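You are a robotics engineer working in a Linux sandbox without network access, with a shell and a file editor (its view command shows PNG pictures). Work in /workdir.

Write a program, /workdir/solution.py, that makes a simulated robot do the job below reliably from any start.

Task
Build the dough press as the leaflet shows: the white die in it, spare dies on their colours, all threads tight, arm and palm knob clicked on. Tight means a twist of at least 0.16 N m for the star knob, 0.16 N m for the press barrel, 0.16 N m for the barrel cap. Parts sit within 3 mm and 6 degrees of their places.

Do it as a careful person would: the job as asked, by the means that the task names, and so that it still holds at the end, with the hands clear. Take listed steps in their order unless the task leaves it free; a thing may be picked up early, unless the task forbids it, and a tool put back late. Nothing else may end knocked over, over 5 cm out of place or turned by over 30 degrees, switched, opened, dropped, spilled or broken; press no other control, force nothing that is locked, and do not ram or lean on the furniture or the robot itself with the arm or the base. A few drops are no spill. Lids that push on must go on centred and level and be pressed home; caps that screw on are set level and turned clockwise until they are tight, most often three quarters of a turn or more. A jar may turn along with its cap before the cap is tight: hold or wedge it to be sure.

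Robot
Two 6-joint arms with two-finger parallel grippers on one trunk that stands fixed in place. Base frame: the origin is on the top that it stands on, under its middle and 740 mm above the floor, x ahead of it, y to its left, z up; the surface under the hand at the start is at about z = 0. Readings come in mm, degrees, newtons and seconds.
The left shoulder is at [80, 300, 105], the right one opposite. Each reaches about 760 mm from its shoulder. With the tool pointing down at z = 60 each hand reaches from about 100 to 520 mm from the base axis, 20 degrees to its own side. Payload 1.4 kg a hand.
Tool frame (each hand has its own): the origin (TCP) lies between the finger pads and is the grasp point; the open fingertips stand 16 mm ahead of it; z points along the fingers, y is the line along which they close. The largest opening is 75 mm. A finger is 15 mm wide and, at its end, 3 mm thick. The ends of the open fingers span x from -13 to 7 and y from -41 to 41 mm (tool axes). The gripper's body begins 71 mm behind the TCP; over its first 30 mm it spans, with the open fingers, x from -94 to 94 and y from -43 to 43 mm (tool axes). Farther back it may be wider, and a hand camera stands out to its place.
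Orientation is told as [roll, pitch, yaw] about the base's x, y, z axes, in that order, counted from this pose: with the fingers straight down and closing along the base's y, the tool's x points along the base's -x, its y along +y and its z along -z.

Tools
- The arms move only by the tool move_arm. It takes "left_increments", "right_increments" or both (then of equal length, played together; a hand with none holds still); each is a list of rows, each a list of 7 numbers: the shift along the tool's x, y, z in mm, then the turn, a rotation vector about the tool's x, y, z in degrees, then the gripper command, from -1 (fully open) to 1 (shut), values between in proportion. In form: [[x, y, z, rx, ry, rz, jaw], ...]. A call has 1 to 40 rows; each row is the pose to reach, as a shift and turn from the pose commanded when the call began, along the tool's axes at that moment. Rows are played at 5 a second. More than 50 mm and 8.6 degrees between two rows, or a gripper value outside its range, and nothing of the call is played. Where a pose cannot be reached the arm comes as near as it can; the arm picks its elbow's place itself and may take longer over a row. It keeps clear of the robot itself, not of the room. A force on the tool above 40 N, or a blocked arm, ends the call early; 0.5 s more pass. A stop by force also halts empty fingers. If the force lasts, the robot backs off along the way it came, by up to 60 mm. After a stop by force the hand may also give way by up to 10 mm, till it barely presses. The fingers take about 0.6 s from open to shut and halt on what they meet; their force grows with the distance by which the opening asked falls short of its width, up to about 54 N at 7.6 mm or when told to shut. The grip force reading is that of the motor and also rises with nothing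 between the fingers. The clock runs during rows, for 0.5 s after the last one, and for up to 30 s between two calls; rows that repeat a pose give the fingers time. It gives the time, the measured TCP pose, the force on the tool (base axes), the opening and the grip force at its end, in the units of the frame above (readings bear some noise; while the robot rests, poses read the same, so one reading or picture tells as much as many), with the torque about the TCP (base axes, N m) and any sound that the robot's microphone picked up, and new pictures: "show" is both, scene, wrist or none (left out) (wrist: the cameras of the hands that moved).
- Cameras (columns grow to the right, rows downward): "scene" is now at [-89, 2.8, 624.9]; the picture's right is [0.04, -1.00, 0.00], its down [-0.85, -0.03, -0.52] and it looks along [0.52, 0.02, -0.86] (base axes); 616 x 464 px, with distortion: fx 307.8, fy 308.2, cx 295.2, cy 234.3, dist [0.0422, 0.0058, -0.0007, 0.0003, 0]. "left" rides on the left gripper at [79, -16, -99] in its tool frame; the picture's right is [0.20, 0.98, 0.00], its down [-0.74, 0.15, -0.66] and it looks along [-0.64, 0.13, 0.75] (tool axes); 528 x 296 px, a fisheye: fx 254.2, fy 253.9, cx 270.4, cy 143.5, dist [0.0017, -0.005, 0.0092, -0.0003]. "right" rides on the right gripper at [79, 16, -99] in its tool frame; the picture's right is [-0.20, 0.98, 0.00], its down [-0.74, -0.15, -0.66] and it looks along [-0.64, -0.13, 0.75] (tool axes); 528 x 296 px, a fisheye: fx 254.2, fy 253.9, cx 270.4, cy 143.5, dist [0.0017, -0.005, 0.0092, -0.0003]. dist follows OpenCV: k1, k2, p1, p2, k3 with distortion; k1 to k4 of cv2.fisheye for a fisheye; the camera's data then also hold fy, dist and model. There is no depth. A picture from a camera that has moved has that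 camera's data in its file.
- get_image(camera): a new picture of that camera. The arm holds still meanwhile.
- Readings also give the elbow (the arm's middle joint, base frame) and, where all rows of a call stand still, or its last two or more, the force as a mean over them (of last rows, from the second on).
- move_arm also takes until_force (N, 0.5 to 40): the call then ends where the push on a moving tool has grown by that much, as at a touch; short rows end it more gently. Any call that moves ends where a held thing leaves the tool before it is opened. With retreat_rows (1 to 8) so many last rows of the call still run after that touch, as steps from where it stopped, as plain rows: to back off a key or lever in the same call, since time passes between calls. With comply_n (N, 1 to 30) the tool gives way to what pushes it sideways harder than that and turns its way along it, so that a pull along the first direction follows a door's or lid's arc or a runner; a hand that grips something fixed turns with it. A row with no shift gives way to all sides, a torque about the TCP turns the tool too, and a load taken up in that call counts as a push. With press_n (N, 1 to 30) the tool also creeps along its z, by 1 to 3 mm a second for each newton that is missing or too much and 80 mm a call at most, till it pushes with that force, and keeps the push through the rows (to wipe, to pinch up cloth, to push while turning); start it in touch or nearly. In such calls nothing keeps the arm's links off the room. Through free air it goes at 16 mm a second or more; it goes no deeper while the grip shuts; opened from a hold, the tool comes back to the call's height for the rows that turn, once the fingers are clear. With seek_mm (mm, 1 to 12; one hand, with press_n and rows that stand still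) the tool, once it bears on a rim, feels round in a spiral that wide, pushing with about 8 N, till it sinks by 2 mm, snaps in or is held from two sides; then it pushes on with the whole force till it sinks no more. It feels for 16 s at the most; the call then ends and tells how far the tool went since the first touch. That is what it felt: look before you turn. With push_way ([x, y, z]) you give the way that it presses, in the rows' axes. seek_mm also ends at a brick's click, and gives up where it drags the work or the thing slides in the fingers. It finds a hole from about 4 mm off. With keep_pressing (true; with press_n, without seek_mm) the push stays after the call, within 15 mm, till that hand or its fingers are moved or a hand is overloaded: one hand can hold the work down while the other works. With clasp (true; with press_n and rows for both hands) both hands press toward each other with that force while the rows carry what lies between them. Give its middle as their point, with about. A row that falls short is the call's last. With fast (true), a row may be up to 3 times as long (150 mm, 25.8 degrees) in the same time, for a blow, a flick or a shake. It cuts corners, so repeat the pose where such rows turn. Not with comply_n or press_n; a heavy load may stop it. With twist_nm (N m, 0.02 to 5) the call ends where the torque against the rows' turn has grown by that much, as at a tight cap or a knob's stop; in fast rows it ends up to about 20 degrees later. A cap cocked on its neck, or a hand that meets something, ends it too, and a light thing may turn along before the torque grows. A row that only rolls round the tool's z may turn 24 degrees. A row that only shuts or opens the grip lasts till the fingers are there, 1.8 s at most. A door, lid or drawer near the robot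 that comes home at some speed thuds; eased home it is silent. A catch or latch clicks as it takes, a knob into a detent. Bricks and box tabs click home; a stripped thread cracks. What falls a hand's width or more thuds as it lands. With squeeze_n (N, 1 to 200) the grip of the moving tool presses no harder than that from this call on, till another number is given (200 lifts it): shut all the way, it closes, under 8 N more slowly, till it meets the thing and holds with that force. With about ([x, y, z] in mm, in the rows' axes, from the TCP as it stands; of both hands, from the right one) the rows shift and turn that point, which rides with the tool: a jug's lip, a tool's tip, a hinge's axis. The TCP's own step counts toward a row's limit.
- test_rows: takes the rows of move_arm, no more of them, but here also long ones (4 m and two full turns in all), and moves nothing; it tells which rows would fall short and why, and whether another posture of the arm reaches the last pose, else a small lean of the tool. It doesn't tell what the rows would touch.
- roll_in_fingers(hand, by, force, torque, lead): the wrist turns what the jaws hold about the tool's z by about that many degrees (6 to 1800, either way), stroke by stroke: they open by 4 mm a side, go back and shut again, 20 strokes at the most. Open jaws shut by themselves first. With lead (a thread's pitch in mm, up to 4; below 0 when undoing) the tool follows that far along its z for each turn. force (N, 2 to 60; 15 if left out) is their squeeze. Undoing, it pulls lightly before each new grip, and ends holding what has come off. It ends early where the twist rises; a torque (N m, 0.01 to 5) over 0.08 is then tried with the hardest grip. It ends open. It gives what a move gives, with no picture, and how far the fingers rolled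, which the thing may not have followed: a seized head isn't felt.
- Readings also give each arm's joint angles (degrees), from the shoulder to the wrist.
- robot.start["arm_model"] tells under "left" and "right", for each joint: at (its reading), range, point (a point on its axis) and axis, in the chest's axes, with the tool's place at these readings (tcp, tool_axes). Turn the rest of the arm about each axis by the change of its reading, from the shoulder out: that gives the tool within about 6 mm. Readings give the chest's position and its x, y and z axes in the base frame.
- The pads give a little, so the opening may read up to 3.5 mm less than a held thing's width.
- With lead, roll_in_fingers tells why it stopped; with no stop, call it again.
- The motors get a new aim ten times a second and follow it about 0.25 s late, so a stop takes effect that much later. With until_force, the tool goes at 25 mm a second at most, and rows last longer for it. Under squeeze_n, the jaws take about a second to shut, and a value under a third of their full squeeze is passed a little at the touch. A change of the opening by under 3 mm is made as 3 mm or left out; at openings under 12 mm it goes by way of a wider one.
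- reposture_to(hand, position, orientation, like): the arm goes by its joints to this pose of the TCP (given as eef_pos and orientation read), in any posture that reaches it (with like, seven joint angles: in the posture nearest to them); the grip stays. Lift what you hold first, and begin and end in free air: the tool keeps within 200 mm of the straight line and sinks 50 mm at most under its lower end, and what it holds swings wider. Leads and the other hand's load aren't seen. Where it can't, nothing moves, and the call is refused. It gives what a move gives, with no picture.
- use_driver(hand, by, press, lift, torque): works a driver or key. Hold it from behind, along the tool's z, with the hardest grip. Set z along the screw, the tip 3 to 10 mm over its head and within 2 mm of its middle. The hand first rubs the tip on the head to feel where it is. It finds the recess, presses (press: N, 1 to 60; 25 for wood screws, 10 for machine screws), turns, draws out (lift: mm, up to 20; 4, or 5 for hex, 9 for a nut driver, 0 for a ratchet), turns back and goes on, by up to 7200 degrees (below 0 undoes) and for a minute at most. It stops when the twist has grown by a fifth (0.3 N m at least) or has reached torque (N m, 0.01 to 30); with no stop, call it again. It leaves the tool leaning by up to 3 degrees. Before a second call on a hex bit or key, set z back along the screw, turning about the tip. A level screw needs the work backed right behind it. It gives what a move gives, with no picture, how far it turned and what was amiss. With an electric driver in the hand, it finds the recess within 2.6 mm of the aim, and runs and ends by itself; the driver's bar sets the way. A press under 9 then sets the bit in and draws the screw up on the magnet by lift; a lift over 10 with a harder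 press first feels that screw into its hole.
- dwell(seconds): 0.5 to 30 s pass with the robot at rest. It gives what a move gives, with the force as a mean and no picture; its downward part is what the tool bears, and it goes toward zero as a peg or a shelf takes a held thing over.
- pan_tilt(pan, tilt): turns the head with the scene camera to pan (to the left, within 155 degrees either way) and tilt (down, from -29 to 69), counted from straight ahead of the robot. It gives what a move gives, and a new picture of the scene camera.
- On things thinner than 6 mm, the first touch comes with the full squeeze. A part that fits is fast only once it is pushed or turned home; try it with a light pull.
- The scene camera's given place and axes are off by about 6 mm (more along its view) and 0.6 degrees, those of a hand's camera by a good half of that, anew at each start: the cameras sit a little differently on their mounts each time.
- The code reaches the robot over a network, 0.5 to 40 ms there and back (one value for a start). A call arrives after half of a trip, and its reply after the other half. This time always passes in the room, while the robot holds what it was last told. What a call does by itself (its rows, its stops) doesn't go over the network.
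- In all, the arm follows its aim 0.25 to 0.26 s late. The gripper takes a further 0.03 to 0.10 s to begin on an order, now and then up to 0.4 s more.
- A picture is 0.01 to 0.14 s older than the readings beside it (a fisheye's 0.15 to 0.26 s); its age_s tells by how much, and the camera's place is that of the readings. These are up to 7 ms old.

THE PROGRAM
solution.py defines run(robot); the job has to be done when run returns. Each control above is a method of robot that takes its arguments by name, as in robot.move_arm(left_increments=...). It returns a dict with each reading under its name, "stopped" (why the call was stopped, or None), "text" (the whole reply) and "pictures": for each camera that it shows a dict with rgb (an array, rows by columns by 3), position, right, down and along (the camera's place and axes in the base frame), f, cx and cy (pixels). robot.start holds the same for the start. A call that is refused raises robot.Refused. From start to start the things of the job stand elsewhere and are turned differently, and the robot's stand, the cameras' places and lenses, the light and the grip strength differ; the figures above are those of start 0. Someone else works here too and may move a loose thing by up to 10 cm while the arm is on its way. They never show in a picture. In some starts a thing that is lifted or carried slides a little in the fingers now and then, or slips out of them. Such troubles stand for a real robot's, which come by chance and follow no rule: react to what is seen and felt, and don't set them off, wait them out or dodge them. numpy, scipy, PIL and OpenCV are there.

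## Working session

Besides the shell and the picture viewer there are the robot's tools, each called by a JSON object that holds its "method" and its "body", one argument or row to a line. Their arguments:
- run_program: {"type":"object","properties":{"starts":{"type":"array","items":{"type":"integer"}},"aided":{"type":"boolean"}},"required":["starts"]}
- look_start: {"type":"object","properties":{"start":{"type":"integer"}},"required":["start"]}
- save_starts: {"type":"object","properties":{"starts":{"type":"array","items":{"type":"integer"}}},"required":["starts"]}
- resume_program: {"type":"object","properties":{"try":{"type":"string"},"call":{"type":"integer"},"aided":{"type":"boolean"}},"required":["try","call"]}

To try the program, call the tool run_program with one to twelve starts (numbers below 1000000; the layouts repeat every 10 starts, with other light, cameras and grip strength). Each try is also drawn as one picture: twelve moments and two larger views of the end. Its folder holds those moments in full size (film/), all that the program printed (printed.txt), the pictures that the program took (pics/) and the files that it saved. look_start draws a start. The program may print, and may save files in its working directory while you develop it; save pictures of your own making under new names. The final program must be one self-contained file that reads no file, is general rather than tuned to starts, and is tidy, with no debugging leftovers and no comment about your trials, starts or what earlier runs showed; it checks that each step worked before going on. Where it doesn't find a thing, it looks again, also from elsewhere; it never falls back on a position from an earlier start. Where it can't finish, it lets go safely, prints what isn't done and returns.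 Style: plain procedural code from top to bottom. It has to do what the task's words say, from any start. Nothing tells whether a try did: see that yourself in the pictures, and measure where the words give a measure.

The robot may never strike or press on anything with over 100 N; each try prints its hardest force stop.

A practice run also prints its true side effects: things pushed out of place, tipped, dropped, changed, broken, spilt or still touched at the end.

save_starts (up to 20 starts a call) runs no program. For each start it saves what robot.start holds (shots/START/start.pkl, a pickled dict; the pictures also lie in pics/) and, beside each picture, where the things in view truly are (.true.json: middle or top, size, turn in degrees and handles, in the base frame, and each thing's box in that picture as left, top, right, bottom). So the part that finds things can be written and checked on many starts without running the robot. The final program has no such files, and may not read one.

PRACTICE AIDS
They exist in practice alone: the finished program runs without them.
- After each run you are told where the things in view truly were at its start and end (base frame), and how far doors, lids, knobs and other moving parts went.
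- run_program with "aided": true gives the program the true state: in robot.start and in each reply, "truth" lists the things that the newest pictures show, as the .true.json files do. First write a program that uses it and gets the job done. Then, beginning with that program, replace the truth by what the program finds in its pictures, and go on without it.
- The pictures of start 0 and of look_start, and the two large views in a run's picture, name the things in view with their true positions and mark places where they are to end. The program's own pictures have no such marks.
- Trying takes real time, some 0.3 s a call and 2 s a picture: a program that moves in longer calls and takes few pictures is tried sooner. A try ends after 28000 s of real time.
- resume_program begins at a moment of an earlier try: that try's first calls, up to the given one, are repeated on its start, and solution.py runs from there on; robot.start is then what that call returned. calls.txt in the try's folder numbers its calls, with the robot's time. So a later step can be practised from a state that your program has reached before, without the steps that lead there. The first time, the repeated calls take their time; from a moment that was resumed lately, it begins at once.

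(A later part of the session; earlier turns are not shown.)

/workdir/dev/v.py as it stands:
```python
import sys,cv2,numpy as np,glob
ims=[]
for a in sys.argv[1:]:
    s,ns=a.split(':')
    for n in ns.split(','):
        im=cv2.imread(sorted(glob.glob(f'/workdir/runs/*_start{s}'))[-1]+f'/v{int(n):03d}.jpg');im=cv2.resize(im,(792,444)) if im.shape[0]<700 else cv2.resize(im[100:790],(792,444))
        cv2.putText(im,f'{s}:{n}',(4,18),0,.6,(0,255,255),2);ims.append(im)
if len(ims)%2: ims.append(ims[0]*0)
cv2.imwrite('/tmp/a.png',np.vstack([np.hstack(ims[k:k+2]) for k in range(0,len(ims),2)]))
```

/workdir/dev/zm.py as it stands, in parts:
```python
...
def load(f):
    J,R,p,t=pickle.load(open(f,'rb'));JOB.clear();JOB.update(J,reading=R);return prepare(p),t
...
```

```bash
cd /workdir/dev; cat lib.py; cat sim.py; cat r7.py; cat t8.py
```

```text
import glob,pickle,sys,time,json,os
for _f in sorted(glob.glob('/workdir/src/*.py')): exec(compile(open(_f).read(),_f,'exec'))
from mont import mont
np.set_printoptions(precision=2,suppress=True,linewidth=200)
TRUE={'dough press stand':'stand','dough press leaflet':'leaflet','die board':'left board','press parts board':'right board','steel drip cup':'drip cup','press plunger':'plunger','press barrel':'barrel',**{c+' press die':c+' die' for c in('red','yellow','green','blue','white')}}
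def truths(r): return {TRUE.get(t['name'],t['name']):t for t in r.get('truth',[])}
def true_pose(n,t):
    R=turn('z',t['yaw']+(90 if n=='leaflet' else 0));c=t['centre']
    if n in('stand','leaflet','left board','right board'): return shift(c[0],c[1],0)@R
    return shift(*c)@R@shift(-53.5*(n=='press arm'),0,-t['size'][2]/2)
def load(run):
    L=pickle.load(open(glob.glob(f'/workdir/runs/{run}*/log.pkl')[0],'rb'));out=[];last=None
    for k,l in enumerate(L):
        r=l[2]
        if 'left_eef_pos' in r:last=r
        for c,p in r.get('pictures',{}).items(): out.append(dict(p,cam=c,r=last,k=k+1,truth=truths(r)))
    return out
def draw(pic,fits,k=2,flip=True):
    im=cv2.resize(np.ascontiguousarray(pic['rgb'][...,::-1]),None,fx=k,fy=k,interpolation=cv2.INTER_CUBIC)
    for f in filter(None,fits):
        for u,g in zip(f['pixels'],f['hits']):
            x,y=np.round((u+.5)*k-.5).astype(int)
            if x>=0 and y>=0: im[max(y-(k>2),0):y+1,max(x-(k>2),0):x+1]=(0,255,0) if g>.4 else (255,0,255)
    return im[::-1,::-1].copy() if pic['model']=='fisheye' and flip else im
def crop(pic,f,out=200,k=4,pad=8):
    im=draw(pic,[f],k,False);u=(f['pixels']+.5)*k;c=(u.max(0)+u.min(0))/2;w=int((u.max(0)-u.min(0)).max()+2*pad*k)
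    im=cv2.resize(cv2.getRectSubPix(im,(w,w),tuple(map(float,c))),(out,out),interpolation=cv2.INTER_AREA)
    return im[::-1,::-1].copy() if pic['model']=='fisheye' else im
SURVEY=['006_start20']+[f'007_start2{k}' for k in range(1,6)]+[f'008_start2{k}' for k in range(6,10)]
def layout_truth(i):
    T={}
    for p in load(SURVEY[i]):
        for n,t in p['truth'].items(): T[n]=t
    return T
"""dry run of solution.py (dev build) with a simple kinematic world and oracle vision (finds crashes / logic errors): sim.py layout"""
import sys,pickle,os,numpy as np
i=int(sys.argv[1]);SV,ST,LTS=pickle.load(open('/tmp/ds.pkl','rb'));L=LTS[i]
R=pickle.load(open(f'/workdir/shots/{i}/start.pkl','rb'));os.makedirs(f'/tmp/dry{i}',exist_ok=True);os.chdir(f'/tmp/dry{i}')
src=open('/workdir/solution.py').read()
G={};exec(compile(src,'solution.py','exec'),G)
for k in 'shift turn twist untwist inv norm apply forward inverse DOWN SHAPES STEPS SIDE JOB LAG spread angle lean true_pose GRIPS PITCHES Rotation'.split(): globals()[k]=G[k]
HEAD={1:-123,2:-170,3:-46,4:73,5:12,6:79,7:45,8:-66,9:120};W={}
L.setdefault('white die',dict(centre=[553,441,6],yaw=0,size=[46,46,12]));L.setdefault('green die',dict(centre=[521,532,6],yaw=0,size=[46,46,12]));L.setdefault('leaflet',dict(centre=[560,100,0],yaw=-90))
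for n,t in L.items():
    if n in SHAPES:
        P=true_pose(n,t)
        if n=='cleaning pin':P=shift(*t['centre'][:2],8.5)
        if n=='barrel' and t.get('tilt',0)>45:P=shift(*t['centre'])@turn('z',HEAD[i])@turn('y',93)@shift(z=-42.5)
        W[n]=P
seat=lambda n:W[STEPS[n][0]]@STEPS[n][1]
class Robot:
    class Refused(Exception): pass
    def __init__(s):
        s.r=dict(R);s.start=dict(R);s.T={};s.q={};s.held={};s.left={};s.cam={};s.eye=G['given_pose'](R['pictures']['scene']);s.sp=R['pictures']['scene'];s.text=''
        for h in SIDE:
            a,b,c=R[h+'_orientation'];s.T[h]=shift(*R[h+'_eef_pos'])@turn('z',c)@turn('y',b)@turn('x',a)@DOWN;s.q[h]=inverse(h,s.T[h]);s.cam[h]=inv(s.T[h])@G['given_pose'](R['pictures'][h])
    def tool(s,h): return forward(h,s.q[h]+G['bend_terms'](h,s.q[h],inverse(h,s.T[h])-s.q[h])@G['BENDS'])
    def out(s,stopped=None,**k):
        for h in s.T: T=forward(h,s.q[h]);s.r[h+'_eef_pos']=T[:3,3].tolist();s.r[h+'_orientation']=Rotation.from_matrix((T@DOWN)[:3,:3]).as_euler('xyz',degrees=True).tolist()
        s.r.pop('pictures',0);t=s.text;s.text='';return dict(s.r,text=t,stopped=stopped,truth=[],**k)
    def move_arm(s,**k):
        stop=None
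        for h in s.T:
            if h+'_increments' in k:
                w=np.array(k[h+'_increments']);T0=s.T[h];s.r['time']+=.2*len(w)+.5;s.r[h+'_wrist_torque']=[0,0,0.05]
                st=untwist(inv(twist(np.r_[np.zeros((1,6)),w[:-1,:6]]))@twist(w[:,:6]));lim=3 if k.get('fast') else 1
                if norm(st[:,:3],axis=1).max()>50*lim or norm(st[:,3:],axis=1).max()>8.6*lim or abs(w[:,6]).max()>1: raise s.Refused('rows too long')
                for row in w:
                    s.T[h]=T0@twist(row[:6]);c=inverse(h,s.T[h]);before=s.tool(h);q0=s.q[h]
                    if h in s.held: c=c-G['lead_for'](h,s.q[h],0)
                    s.q[h]=np.clip(s.q[h],c-LAG,c+LAG)
                    if h in s.held:
                        n,g=s.held[h];d=inv(seat(n))@s.tool(h)@g;floor=0
                        if norm(d[:2,3])<12 and d[2,3]<30 and n in PITCHES:
                            s.left.setdefault(n,5.9);e=inv(before)@s.tool(h);r=angle(*(s.tool(h)@inv(before))[1::-1,0]);s.left[n]=s.left[n]+min(r,0)*PITCHES[n]/360;floor=max(s.left[n],0)
                            if s.left[n]<0:
                                s.r[h+'_wrist_torque']=[0,0,.6]
                                if 'twist_nm' in k: stop='the torque grew'
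                        if norm(d[:2,3])<(40 if d[2,3]<0 else 12) and d[2,3]<floor and d[2,3]>-80 and (n,'near') in s.left:
                            if d[2,3]<-8 and STEPS[n][3]=='clicked': s.text='heard: snap'
                            s.q[h]=s.q[h]+inverse(h,seat(n)@shift(z=floor)@inv(shift(*d[:3,3]))@d@inv(g))-inverse(h,s.tool(h))
                        if norm(d[:2,3])<5 and d[2,3]<20: s.left[n,'near']=1
                        W[n]=s.tool(h)@g
                        if stop: s.T[h]=forward(h,s.q[h]);break
                o=(1-w[-1,6])*37.5
                if o<1 and h not in s.held:
                    T=s.tool(h);c=[(norm(apply(inv(T)@W[n],np.array([g['pose']@[0,0,g['depth'],1]])[:,:3])[0]-(0,0,g['depth'])),n,g['width']) for n in GRIPS for g in GRIPS[n]];d,n,wd=min(c)
                    if d<8: s.held[h]=(n,inv(T)@W[n]);s.r[h+'_opening']=wd-1
                    else: s.r[h+'_opening']=0
                elif o>1:
                    s.r[h+'_opening']=o
                    if h in s.held:
                        n,g=s.held.pop(h);d=inv(seat(n))@W[n];yaw=turn('z',angle(d[1,0],d[0,0]))
                        if norm(d[:2,3])<9: W[n]=seat(n)@yaw@shift(z=max(0,s.left.get(n,0)))
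                        else: W[n]=shift(*W[n][:2,3],G['support'](*W[n][:2,3])[0][0])@turn('z',angle(W[n][1,0],W[n][0,0]))
        return s.out(stop)
    def reposture_to(s,hand,**k): s.T[hand]=forward(hand,s.q[hand]);s.r['time']+=1;return s.out()
    def test_rows(s,**k): return {'text':'ok'}
    def pan_tilt(s,**k): s.r['time']+=1;return s.out(pictures={'scene':s.sp})
    def get_image(s,camera): return {'pictures':{camera:R['pictures'][camera]},'text':'','stopped':None}
rb=Robot()
def eye(c): return rb.eye if c=='scene camera' else rb.tool(c.split()[0])@rb.cam[c.split()[0]]
def match(name,picture,leeway):
    c=picture['camera'];T,_,cov=G['relative'](name,c);form=G['form_of'](name)
    if name in SIDE: true=inv(rb.cam[name])
    else: true=inv(eye(c))@W[name]
    if len(G['visible'](picture,form,T,[]))<12: return None
    I=np.diag([9,9,9,4,4,4.]);d=untwist(inv(T)@true)
    if name in STEPS and name!='press arm': true=true@turn('z',-angle(*(inv(T)@true)[1::-1,0]));I[5,5]=0;d=untwist(inv(T)@true)
    st=d@inv(2*cov+leeway+spread(.7,.5))@d
    return {'pose':true,'information':I,'pull':np.zeros(6),'match':.9 if st<20 else .2,'amount':50,'strain':st,'pixels':np.zeros((1,2)),'hits':np.ones(1)}
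def scan(picture,names):
    for n in names:
        if G['lost'](n) and n in W: G['believe'](n,W[n],spread((50,50,.5),(1,1,10)));G['learn'](n,picture['camera'],inv(eye(picture['camera']))@W[n],np.eye(6)/4)
    if not G['lost']('cleaning pin') and G['lost']('holder'): G['believe']('holder',shift(*W['cleaning pin'][:2,3]),spread(0,0))
G['_match']=match;G['_scan']=scan;G['chart']=lambda p:JOB.update(walls=np.array([640,820 if i==2 else 690.]));G['flush_pics']=lambda:G['DEV'].update(pics=[])
G['run'](rb)
print({n:(inv(seat(n))@W[n])[:3,3].round(1).tolist() for n in STEPS if norm((inv(seat(n))@W[n])[:3,3])>.5})
from lib import *
import re
from scipy.optimize import differential_evolution
D=pickle.load(open('/tmp/body.pkl','rb'))
P,N=[],[]
def balls(h,q,op=60):
    c,r=arm_balls(h,np.array(q,float),op);return c*(1,SIDE[h],1),r
for hand,Q,k,why in D:
    if 'body' in why and k>10: P.append(balls(hand,Q[k])[0])
    if why=='ok' or k>12: N+=[balls(hand,q)[0] for q in Q[10:(k-1 if k else None)][-6:]]
n0=len(P)
for hand,q,op in (('right',[-68,-25,148,61,58,-99],75),('right',[71,-31,152,25,66,-27],60)): P.append(balls(hand,q,op)[0])
for f in glob.glob('../runs/023_*/log.txt'):
    for l in open(f):
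        m=re.search(r'move ([lr]) .*e \[([^\]]*)\].* op ([\d.]+)',l)
        if m and "robot's body" in l: P.append(balls('left' if m[1]=='l' else 'right',m[2].split(),float(m[3]))[0])
r=balls('left',PARKED)[1];P=np.array(P);N=np.array(N);A=np.r_[P,N];y=np.r_[np.ones(len(P)),-np.ones(len(N))];print(len(P),len(N))
own=(norm(A[:,LINKS:,None]-A[:,None,:4],axis=-1).min(-1)-42-r[LINKS:])
cam=np.zeros(len(r));cam[28:31]=1
def model(p,parts=False):
    h,t,a,b,rr,m,mo,mp,fr,fh,mc=p
    H=[hull([(x,y,z) for x,y in corners(a,b,60,300) for z in (-1,t)]+[(60+rr*np.cos(w),300+rr*np.sin(w),h) for w in np.arange(8)*np.pi/4])]
    R=r-mc*cam
    g=np.stack([(distance(H,A[:,12:])-R[12:]).min(1)-m,(own+mc*cam[LINKS:]).min(1)-mo,(distance(POLE[1:],A[:,6:])-R[6:]).min(1)-mp,(distance([drum(fr,0,fh)],A[:,12:])-R[12:]).min(1)],1)
    return g if parts else g.min(1)
w=np.where(y>0,4,1.);off=np.r_[np.zeros(n0),np.full(len(P)-n0,-5),np.zeros(len(N))]
def loss(p): return (w*np.log1p(np.exp(np.clip(y*(model(p)+off)/2,-30,30)))).sum()
if __name__=='__main__':
    R=differential_evolution(loss,[(40,130),(2,40),(25,70),(70,130),(25,60),(-5,25),(-10,25),(-10,25),(40,90),(20,90),(-5,20)],maxiter=40,popsize=6,seed=0,polish=False,tol=1e-3)
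    print(R.x.round(),R.fun);g=model(R.x);print(np.sort(g[y>0]).round());print(g[n0:len(P)].round(),model(R.x,True)[n0:len(P)].argmin(1));print(np.sort(g[y<0])[:60].round())
from ds import *
SV,ST,LTS=pickle.load(open('/tmp/ds.pkl','rb'))
def fake(i):
    f='/tmp/fake%d.pkl'%i
    if not os.path.exists(f):
        for j,(s,c,st,r,p,Tp) in enumerate([d for d in SV if d[1]=='scene'][2*i:2*i+2]):
            if j==0: setup(r,st)
            pic=take_in(c,p);look_over(pic)
            if j==0: chart(pic)
        pickle.dump(JOB,open(f,'wb'))
    JOB.clear();JOB.update(pickle.load(open(f,'rb')))
    for h in SIDE: JOB[h]['motors']=JOB[h]['command']=PARKED.copy()
    for n,c in ((('green die',(521,532)),) if i==4 else (('white die',(553,441)),('palm knob',(149,-313))) if i==6 else ()): believe(n,shift(*c),spread(1,1))
def dry():
    out=[]
    for n in STEPS:
        s=n.replace(' die','').replace('barrel cap','cap').replace('cleaning ','').replace('drip ','').replace('press ','').replace(' knob','')+':'
        for k in range(3):
            try: h,g,pl=plan(n)
            except RuntimeError as e: s+='FAIL';break
            G=g['pose'];s+='%s%d'%(h[0].upper(),round(angle(np.hypot(G[0,2],G[1,2]),-G[2,2])*np.sign(G[2,0])*-1))+'r'*(g['width']==66)+'/%.0f'%handling_costs(h,n,where(n),G[None],30)[0]+'N'*int(cloth_risk(n,where(n)@G)>7)
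            if pl is None: s+='/%.0f'%seating_costs(h,n,G[None]).min();break
            s+='>';believe(n,pl,spread(1,1))
        believe(n,STEPS[n][1],spread(1,1),STEPS[n][0]);out.append(s)
    return ' '.join(out)
if __name__=='__main__':
  for i in map(int,sys.argv[1]):
    fake(i);t=time.time()
    if len(sys.argv)>2: JOB['things']['stand']['pose']=shift(*eval(sys.argv[2])[:2])@where('stand')@turn('z',eval(sys.argv[2])[2])
    print(i,dry(),'%.0fs'%(time.time()-t),flush=True)
```

```bash
cd /workdir; cat > dev/r7b.py <<'E'
from r7 import *
R=differential_evolution(loss,[(40,130),(2,40),(25,70),(70,130),(25,60),(-5,25),(-10,25),(-10,25),(40,90),(20,90),(-5,20)],maxiter=25,popsize=6,seed=0,polish=False,tol=1e-3)
print(R.x.round(),R.fun)
E
grep -n "robot's body" runs/023_*/log.txt | grep move | cut -c1-420; echo; sed -n '/^\[7[2-9] /p;/^\[8[0-6] /p' runs/023_start235/log.txt | cut -c1-330; python3 - <<'E'
import pickle
D=pickle.load(open('/workdir/runs/023_start235/out.pkl','rb'))
for h,Q,t in D[:5]: print(h,t[:500].replace('\n',' / '));print()
E
```

```text
runs/023_start230/log.txt:373:[175 370s]    move r 2 {'fast': False} [ 181.2 -414.5   20.1] e [-68. -27. 151.  48.  51. -77.] F [-2.3, 0.1, 2.6] [0.0, 0.09, 0.04] op 75.0 right hand out of reach, approached as far as the arm can: row 1 (row 1: the arm would meet the robot's body; short by 3.0 mm and 1.0 degrees)
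runs/023_start235/log.txt:505:[213 500s]    move l 7 {'fast': False} [121.6 376.9  48.3] e [-40. -12. 137.  73.  87. -41.] F [-0.8, 1.0, 3.2] [0.03, 0.07, -0.02] op 72.0 left hand out of reach, approached as far as the arm can: row 4 (row 4: the arm would meet the robot's body; short by 12.0 mm and 0.0 degrees)
runs/023_start235/log.txt:578:[236 572s]    move r 4 {'fast': False} [  10.8 -144.4   33.1] e [ 69.  -1. 140.  60.  61.  50.] F [1.0, -0.8, 3.9] [-0.11, -0.02, 0.08] op 74.5 right hand out of reach, approached as far as the arm can: row 1 (row 1: the arm would meet the robot's body; short by 6.0 mm and 2.0 degrees)
runs/023_start235/log.txt:611:[250 603s]    move r 4 {'fast': False} [   9.8 -145.    34.1] e [ 69.  -2. 140.  60.  62.  50.] F [1.3, -1.2, 3.5] [-0.12, -0.08, 0.12] op 74.5 right hand out of reach, approached as far as the arm can: row 1 (row 1: the arm would meet the robot's body; short by 6.0 mm and 2.0 degrees)
runs/023_start235/log.txt:642:[263 633s]    move r 9 {'fast': False} [   2.8 -149.7   52.9] e [ 71.  -5. 138.  65.  62.  52.] F [2.5, -0.3, 1.9] [-0.07, -0.05, 0.07] op 74.5 right hand out of reach, approached as far as the arm can: row 5 (row 5: the arm would meet the robot's body; short by 11.0 mm and 0.0 degrees)
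runs/023_start237/log.txt:725:[283 824s]    move l 6 {'fast': False} [  75.7 -124.8   38. ] e [ 92.  24.  98.  46. 123.  57.] F [-0.6, 0.6, 2.4] [0.09, -0.06, 0.03] op 75.0 left hand out of reach, approached as far as the arm can: row 1 (row 1: the arm would meet the robot's body; short by 7.0 mm and 0.0 degrees)
runs/023_start237/log.txt:757:[295 849s]    move r 4 {'fast': False} [ 167.2 -318.7   70.4] e [-21. -27. 138.  72.  89.  33.] F [-0.9, -2.5, 2.5] [0.0, 0.09, 0.05] op 59.8 right hand out of reach, approached as far as the arm can: row 3 (row 3: the arm would meet the robot's body; short by 4.0 mm and 0.0 degrees)

[72 183s]    move r 15 {'fast': True} [293.8  49.5 153. ] e [ 36.  27.  82.  55.  21. -32.] F [-6.6, -1.1, -1.8] [-0.1, -0.13, -0.01] op 75.0 
[72 183s] << watch right . . left camera True
[73 183s] spot stand left  True m 0.78 n 166 s 0.5 d [-1.  -0.1 -0.2 -0.2  0.3  0. ] err [-0.  -1.5  0.3] tilt 0/0
[73 183s] spot star knob left  True m 0.70 n 86 s 0.3 d [-0.2 -0.1  0.9  0.7  0.2  0.4] err [ 2.6 -3.2 -1.8] tilt 1/1
[74 183s] spot stand right True m 0.74 n 189 s 1.4 d [-0.7  1.4  0.2 -0.1  0.2 -0.3] err [-0.1 -1.3  0.3] tilt 0/0
[74 183s] spot star knob right True m 0.69 n 48 s 3.3 d [ 1.3  2.7  0.7 -0.  -0.2 -0.1] err [ 0.2 -2.6 -1.1] tilt 1/1
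[74 183s]   == STUDY star knob [ 1.3 -4.3 27.2] tilt [-0.4  1.2] sd [0.44, 0.43, 0.32] star knob c=[264.0, 151.0, 145.0] yaw -77.0 tilt 1 (call 74)
[74 183s] << line_up star knob left 190.0
[74 183s]   over seat: lean 1 [264.2 148.4 143.9] star knob c=[264.0, 151.0, 145.0] yaw -77.0 tilt 1 (call 74)
[74 183s] >> put_aside left
[74 183s] >> set_down star knob left .
[75 192s]    move l 18 {'fast': True} [ 272.3 -184.5   50.4] e [ 67.  35.  82.  26. 100.  15.] F [-4.3, 9.0, -0.4] [0.05, 0.15, 0.01] op 34.9 
[76 192s] spot star knob left  True m 0.70 n 87 s 0.7 d [ 0.2 -0.1  0.  -0.3 -0.1 -0.2] err [-2.1 -2.3  0.7] tilt 1/1
[77 194s]    move l 4 {'fast': False} [ 271.5 -186.1   38. ] e [ 68.  35.  85.  22. 100.  15.] F [1.2, 0.4, 2.3] [0.09, 0.08, -0.09] op 34.9 
[78 196s]    move l 8 {'fast': False} [ 273.1 -187.9   28.6] e [ 68.  35.  87.  19. 100.  15.] F [0.0, -1.3, 3.0] [0.09, 0.03, 0.03] op 34.9 
[78 196s] >> let_go star knob left . .
[79 196s]    move l 1 {'fast': False, 'squeeze_n': 200} [ 273.5 -187.7   28. ] e [ 68.  36.  87.  19. 100.  15.] F [0.6, -0.1, 3.0] [0.08, -0.07, 0.01] op 55.9 
[80 199s]    move l 9 {'fast': False} [ 254.5 -166.8   49.9] e [ 69.  29.  91.  22. 101.  16.] F [2.7, -6.6, -0.7] [-0.1, -0.01, -0.08] op 55.9 
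[80 199s] << let_go star knob left . . 
[80 199s] << set_down star knob left . 
[80 199s] << put_aside left 
[80 199s] SNAP plunger
[80 199s] >> plan plunger
[80 199s] << plan plunger ('right', 5, 9.8, '(190.0 -248.0 8.0 | 0.0 0.0 yaw 0.0)')
[80 199s] >> grasp plunger right .
[81 202s]    move l 19 {'fast': True} [ 229.4 -158.   114.6] e [ 72.  18.  95.  23. 103.  16.] F [2.3, -5.6, 2.5] [-0.02, 0.05, -0.08] op 55.9 left hand out of reach, approached as far as the arm can: row 2 (row 2: the arm would meet the other arm; short by 21.0 mm and 2.0 degrees)
[81 202s] TROUBLE ('plunger',) the left arm stopped: a pose was out of reach
[81 202s] >> withdraw left
[82 202s] TROUBLE ('left',) it found no way there; nothing moved
[82 202s] >> withdraw right
[83 203s]    move r 1 {'fast': False} [295.4  48.5 153.7] e [ 36.  27.  82.  55.  21. -32.] F [-2.1, -0.8, -0.8] [-0.01, -0.07, -0.04] op 75.0 
[84 204s]    move r 1 {'fast': False, 'squeeze_n': 200} [294.8  49.  153.6] e [ 36.  27.  82.  55.  21. -32.] F [-2.1, -0.7, -1.0] [-0.01, -0.07, -0.03] op 75.0 
[85 207s]    move r 11 {'fast': False} [315.5  12.9 171.7] e [ 30.  30.  72.  75.  20. -47.] F [-9.2, 0.0, -2.5] [-0.12, -0.1, -0.02] op 75.0 
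[86 211s]    move r 12 {'fast': True} [ 350.  -297.7  511.6] e [ -0. -35.  94.  15.  87.  -3.] F [0.4, 2.3, 5.3] [-0.06, 0.12, 0.01] op 75.0 
[86 211s] << withdraw right 
[86 211s] >> withdraw left
left left hand would fall short: row 11, 12, 13, 14, 15, 16, 17, 18, 19, 20, 21, 22, 23, 24, 25, 26, 27, 28, 29, 30, 31, 32, 33, 34, 35, 36 (row 11: the arm would meet the robot's body; short by 36.0 mm and 17.0 degrees; no clear posture reaches the last pose from here; it does with the tool turned by [22.0, -8.0, -18.0] degrees about the base axes)

left every row is in reach

left left hand would fall short: row 30, 31, 32, 33, 34, 35, 36 (row 30: the arm would meet the robot's body; short by 9.0 mm and 1.0 degrees; no clear posture reaches the last pose from here; it does with the tool turned by [-10.0, 11.0, 26.0] degrees about the base axes)

left left hand would fall short: row 10, 11, 12, 13, 14, 15, 16, 17, 18, 19, 20, 21, 22, 23, 24, 25, 26, 27, 28, 29, 30, 31, 32, 33, 34, 35, 36 (row 10: the arm would meet the robot's body; short by 29.0 mm and 7.0 degrees; another posture of the arm reaches the last pose)

left left hand would fall short: row 34, 35, 36 (row 34: the arm would meet the robot's body; short by 5.0 mm and 0.0 degrees; no clear posture reaches the last pose from here; it does with the tool turned by [9.0, 7.0, 10.0] degrees about the base axes)
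```

```bash
cd /workdir; grep -n "drip cup" runs/023_start235/log.txt | cut -c1-220 | head -24; echo; grep -n "star knob" runs/023_start238/log.txt | cut -c1-200 | head -30; echo; grep -n "plunger" runs/023_start237/log.txt | cut -c1-200 | head -24
```

```text
12:[5 10s] SCAN scene camera {'red die': [-3.0, -2.0], 'yellow die': [-2.0, -3.0], 'green die': [-4.0, -3.0], 'blue die': [-4.0, -8.0], 'cleaning pin': [-2.0, -2.0], 'drip cup': None, 'press arm': [-2.0, -1.0], 'star kno
15:[6 26s] SCAN scene camera {'drip cup': [-4.0, -2.0]}
453:[195 428s] SNAP drip cup
454:[195 428s] >> plan drip cup
455:[195 428s] << plan drip cup ('left', 10, 52, None)
456:[195 428s] >> grasp drip cup left .
459:[198 436s] spot drip cup left  False m 0.46 n 151 s 4.4 d [-0.  0.  0.  0. -0. -0.] err [ 0.3 -2.6 -0. ] tilt 0/0
460:[198 436s] SCAN left camera {'drip cup': [-235.0, -182.0]}
461:[198 436s] << grasp drip cup left . False
465:[200 450s] SCAN left camera {'drip cup': [-388.0, -46.0]}
466:[200 450s] >> plan drip cup
467:[200 450s] TROUBLE ('drip cup',) found no grip for the drip cup
485:[205 473s] LANDED drip cup c=[514.0, 406.0, 17.0] yaw -99.0 tilt 0 (call 205) believed (array([126. , 360.2,  28.7]), 104)
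488:[205 473s] >> plan drip cup
489:[205 473s] << plan drip cup ('left', 75, 52, '(365.5 -24.8 26.0 | 14.8 55.3 yaw 75.0)')
490:[205 473s] >> grasp drip cup left .
492:[207 481s] spot drip cup left  False m 0.47 n 62 s 15.1 d [ 0.  0.  0.  0. -0.  0.] err [-388.3  -45.8   11.8] tilt 104/0
493:[207 481s] SCAN left camera {'drip cup': [-392.0, -33.0]}
494:[207 481s] << grasp drip cup left . False
497:[207 481s] >> plan drip cup
498:[207 481s] << plan drip cup ('left', 75, 52, '(365.5 -24.8 26.0 | 14.8 55.3 yaw 75.0)')
499:[207 481s] >> grasp drip cup left .
501:[209 494s] spot drip cup left  True m 0.57 n 62 s 18.7 d [ 2.2  0.2 -9.7 -0.  -1.8 -0. ] err [-401.6  -32.8    8.9] tilt 86/0
503:[211 497s] spot drip cup left  True m 0.53 n 62 s 17.0 d [ 1.9  0.2 -2.4  0.  -0.6  0.1] err [-403.1  -33.3    7.6] tilt 85/0

12:[5 10s] SCAN scene camera {'red die': [-5.0, -4.0], 'yellow die': [-3.0, -2.0], 'green die': [-5.0, 0.0], 'blue die': [-4.0, -4.0], 'cleaning pin': [-2.0, -1.0], 'drip cup': [-2.0, -1.0], 'press ar
143:[55 109s] SNAP star knob
144:[55 109s] >> plan star knob
145:[55 109s] << plan star knob ('right', 0, 36, '(370.0 -104.0 8.0 | 0.0 0.0 yaw 0.0)')
146:[55 109s] >> grasp star knob right .
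149:[58 118s] spot star knob right False m 0.40 n 92 s 6.5 d [0. 0. 0. 0. 0. 0.] err [-8.4  1.7 -0. ] tilt 7/29
150:[58 118s] SCAN right camera {'star knob': None}
151:[58 118s] << grasp star knob right . False
156:[60 126s] SCAN scene camera {'star knob': None}
159:[61 135s] SCAN scene camera {'star knob': [-21.0, -8.0]}
162:[62 142s] SCAN scene camera {'star knob': None}
167:[64 153s] SCAN right camera {'star knob': None}
168:[64 153s] >> plan star knob
169:[64 153s] << plan star knob ('right', 75, 36, None)
170:[64 153s] >> grasp star knob right .
172:[66 163s] spot star knob right False m 0.34 n 89 s 13.1 d [ 0.  0. -0.  0. -0.  0.] err [-21.1  -8.2  11.4] tilt 93/29
173:[66 163s] SCAN right camera {'star knob': None}
174:[66 163s] << grasp star knob right . False
179:[68 171s] SCAN scene camera {'star knob': [-17.0, 7.0]}
186:[71 184s] SCAN right camera {'star knob': None}
187:[71 184s] >> plan star knob
188:[71 184s] << plan star knob ('right', 62, 36, None)
189:[71 184s] >> grasp star knob right .
191:[73 192s] spot star knob right False m 0.30 n 75 s 11.4 d [ 0.  0.  0. -0.  0.  0.] err [-17.1   7.4  15.7] tilt 93/29
192:[73 192s] SCAN right camera {'star knob': None}
193:[73 192s] << grasp star knob right . False
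198:[75 198s] SCAN scene camera {'star knob': None}
201:[76 208s] SCAN scene camera {'star knob': None}
204:[77 215s] SCAN scene camera {'star knob': None}
210:[79 226s] SCAN right camera {'star knob': None}

12:[5 10s] SCAN scene camera {'red die': [1.0, -2.0], 'yellow die': [1.0, -2.0], 'green die': [-0.0, -2.0], 'blue die': [-1.0, -5.0], 'cleaning pin': [1.0, -1.0], 'drip cup': [-1.0, -4.0], 'press arm'
272:[119 318s] SNAP plunger
273:[119 318s] >> plan plunger
274:[119 318s] << plan plunger ('right', 40, 9.8, None)
275:[119 318s] >> grasp plunger right .
278:[122 324s] spot plunger right False m 0.31 n 79 s 20.1 d [-0. -0.  0.  0.  0. -0.] err [-4.1  2.5 -0.4] tilt 14/0
279:[122 324s] SCAN right camera {'plunger': None}
280:[122 324s] << grasp plunger right . False
285:[124 336s] SCAN scene camera {'plunger': [34.0, -13.0]}
292:[127 350s] SCAN right camera {'plunger': None}
293:[127 350s] >> plan plunger
294:[127 350s] TROUBLE ('plunger',) found no grip for the plunger
312:[132 369s] LANDED plunger c=[206.0, -102.0, 66.0] yaw -106.0 tilt 0 (call 132) believed (array([ 239.9, -114.7,   23. ]), 116)
316:[134 374s] SCAN right camera {'plunger': None}
317:[134 374s] >> plan plunger
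318:[134 374s] TROUBLE ('plunger',) found no grip for the plunger
339:[141 398s] SCAN right camera {'plunger': None}
340:[141 398s] >> plan plunger
341:[141 398s] TROUBLE ('plunger',) found no grip for the plunger
359:[146 417s] NOT RECOVERED plunger c=[206.0, -102.0, 66.0] yaw -106.0 tilt 0 (call 146)
476:[187 539s] SCAN scene camera {'plunger': [-2.0, -2.0]}
```

```bash
cd /workdir/dev; python3 v.py 235:198,6 238:58,5 237:122,6
```

```text
(no output)
```

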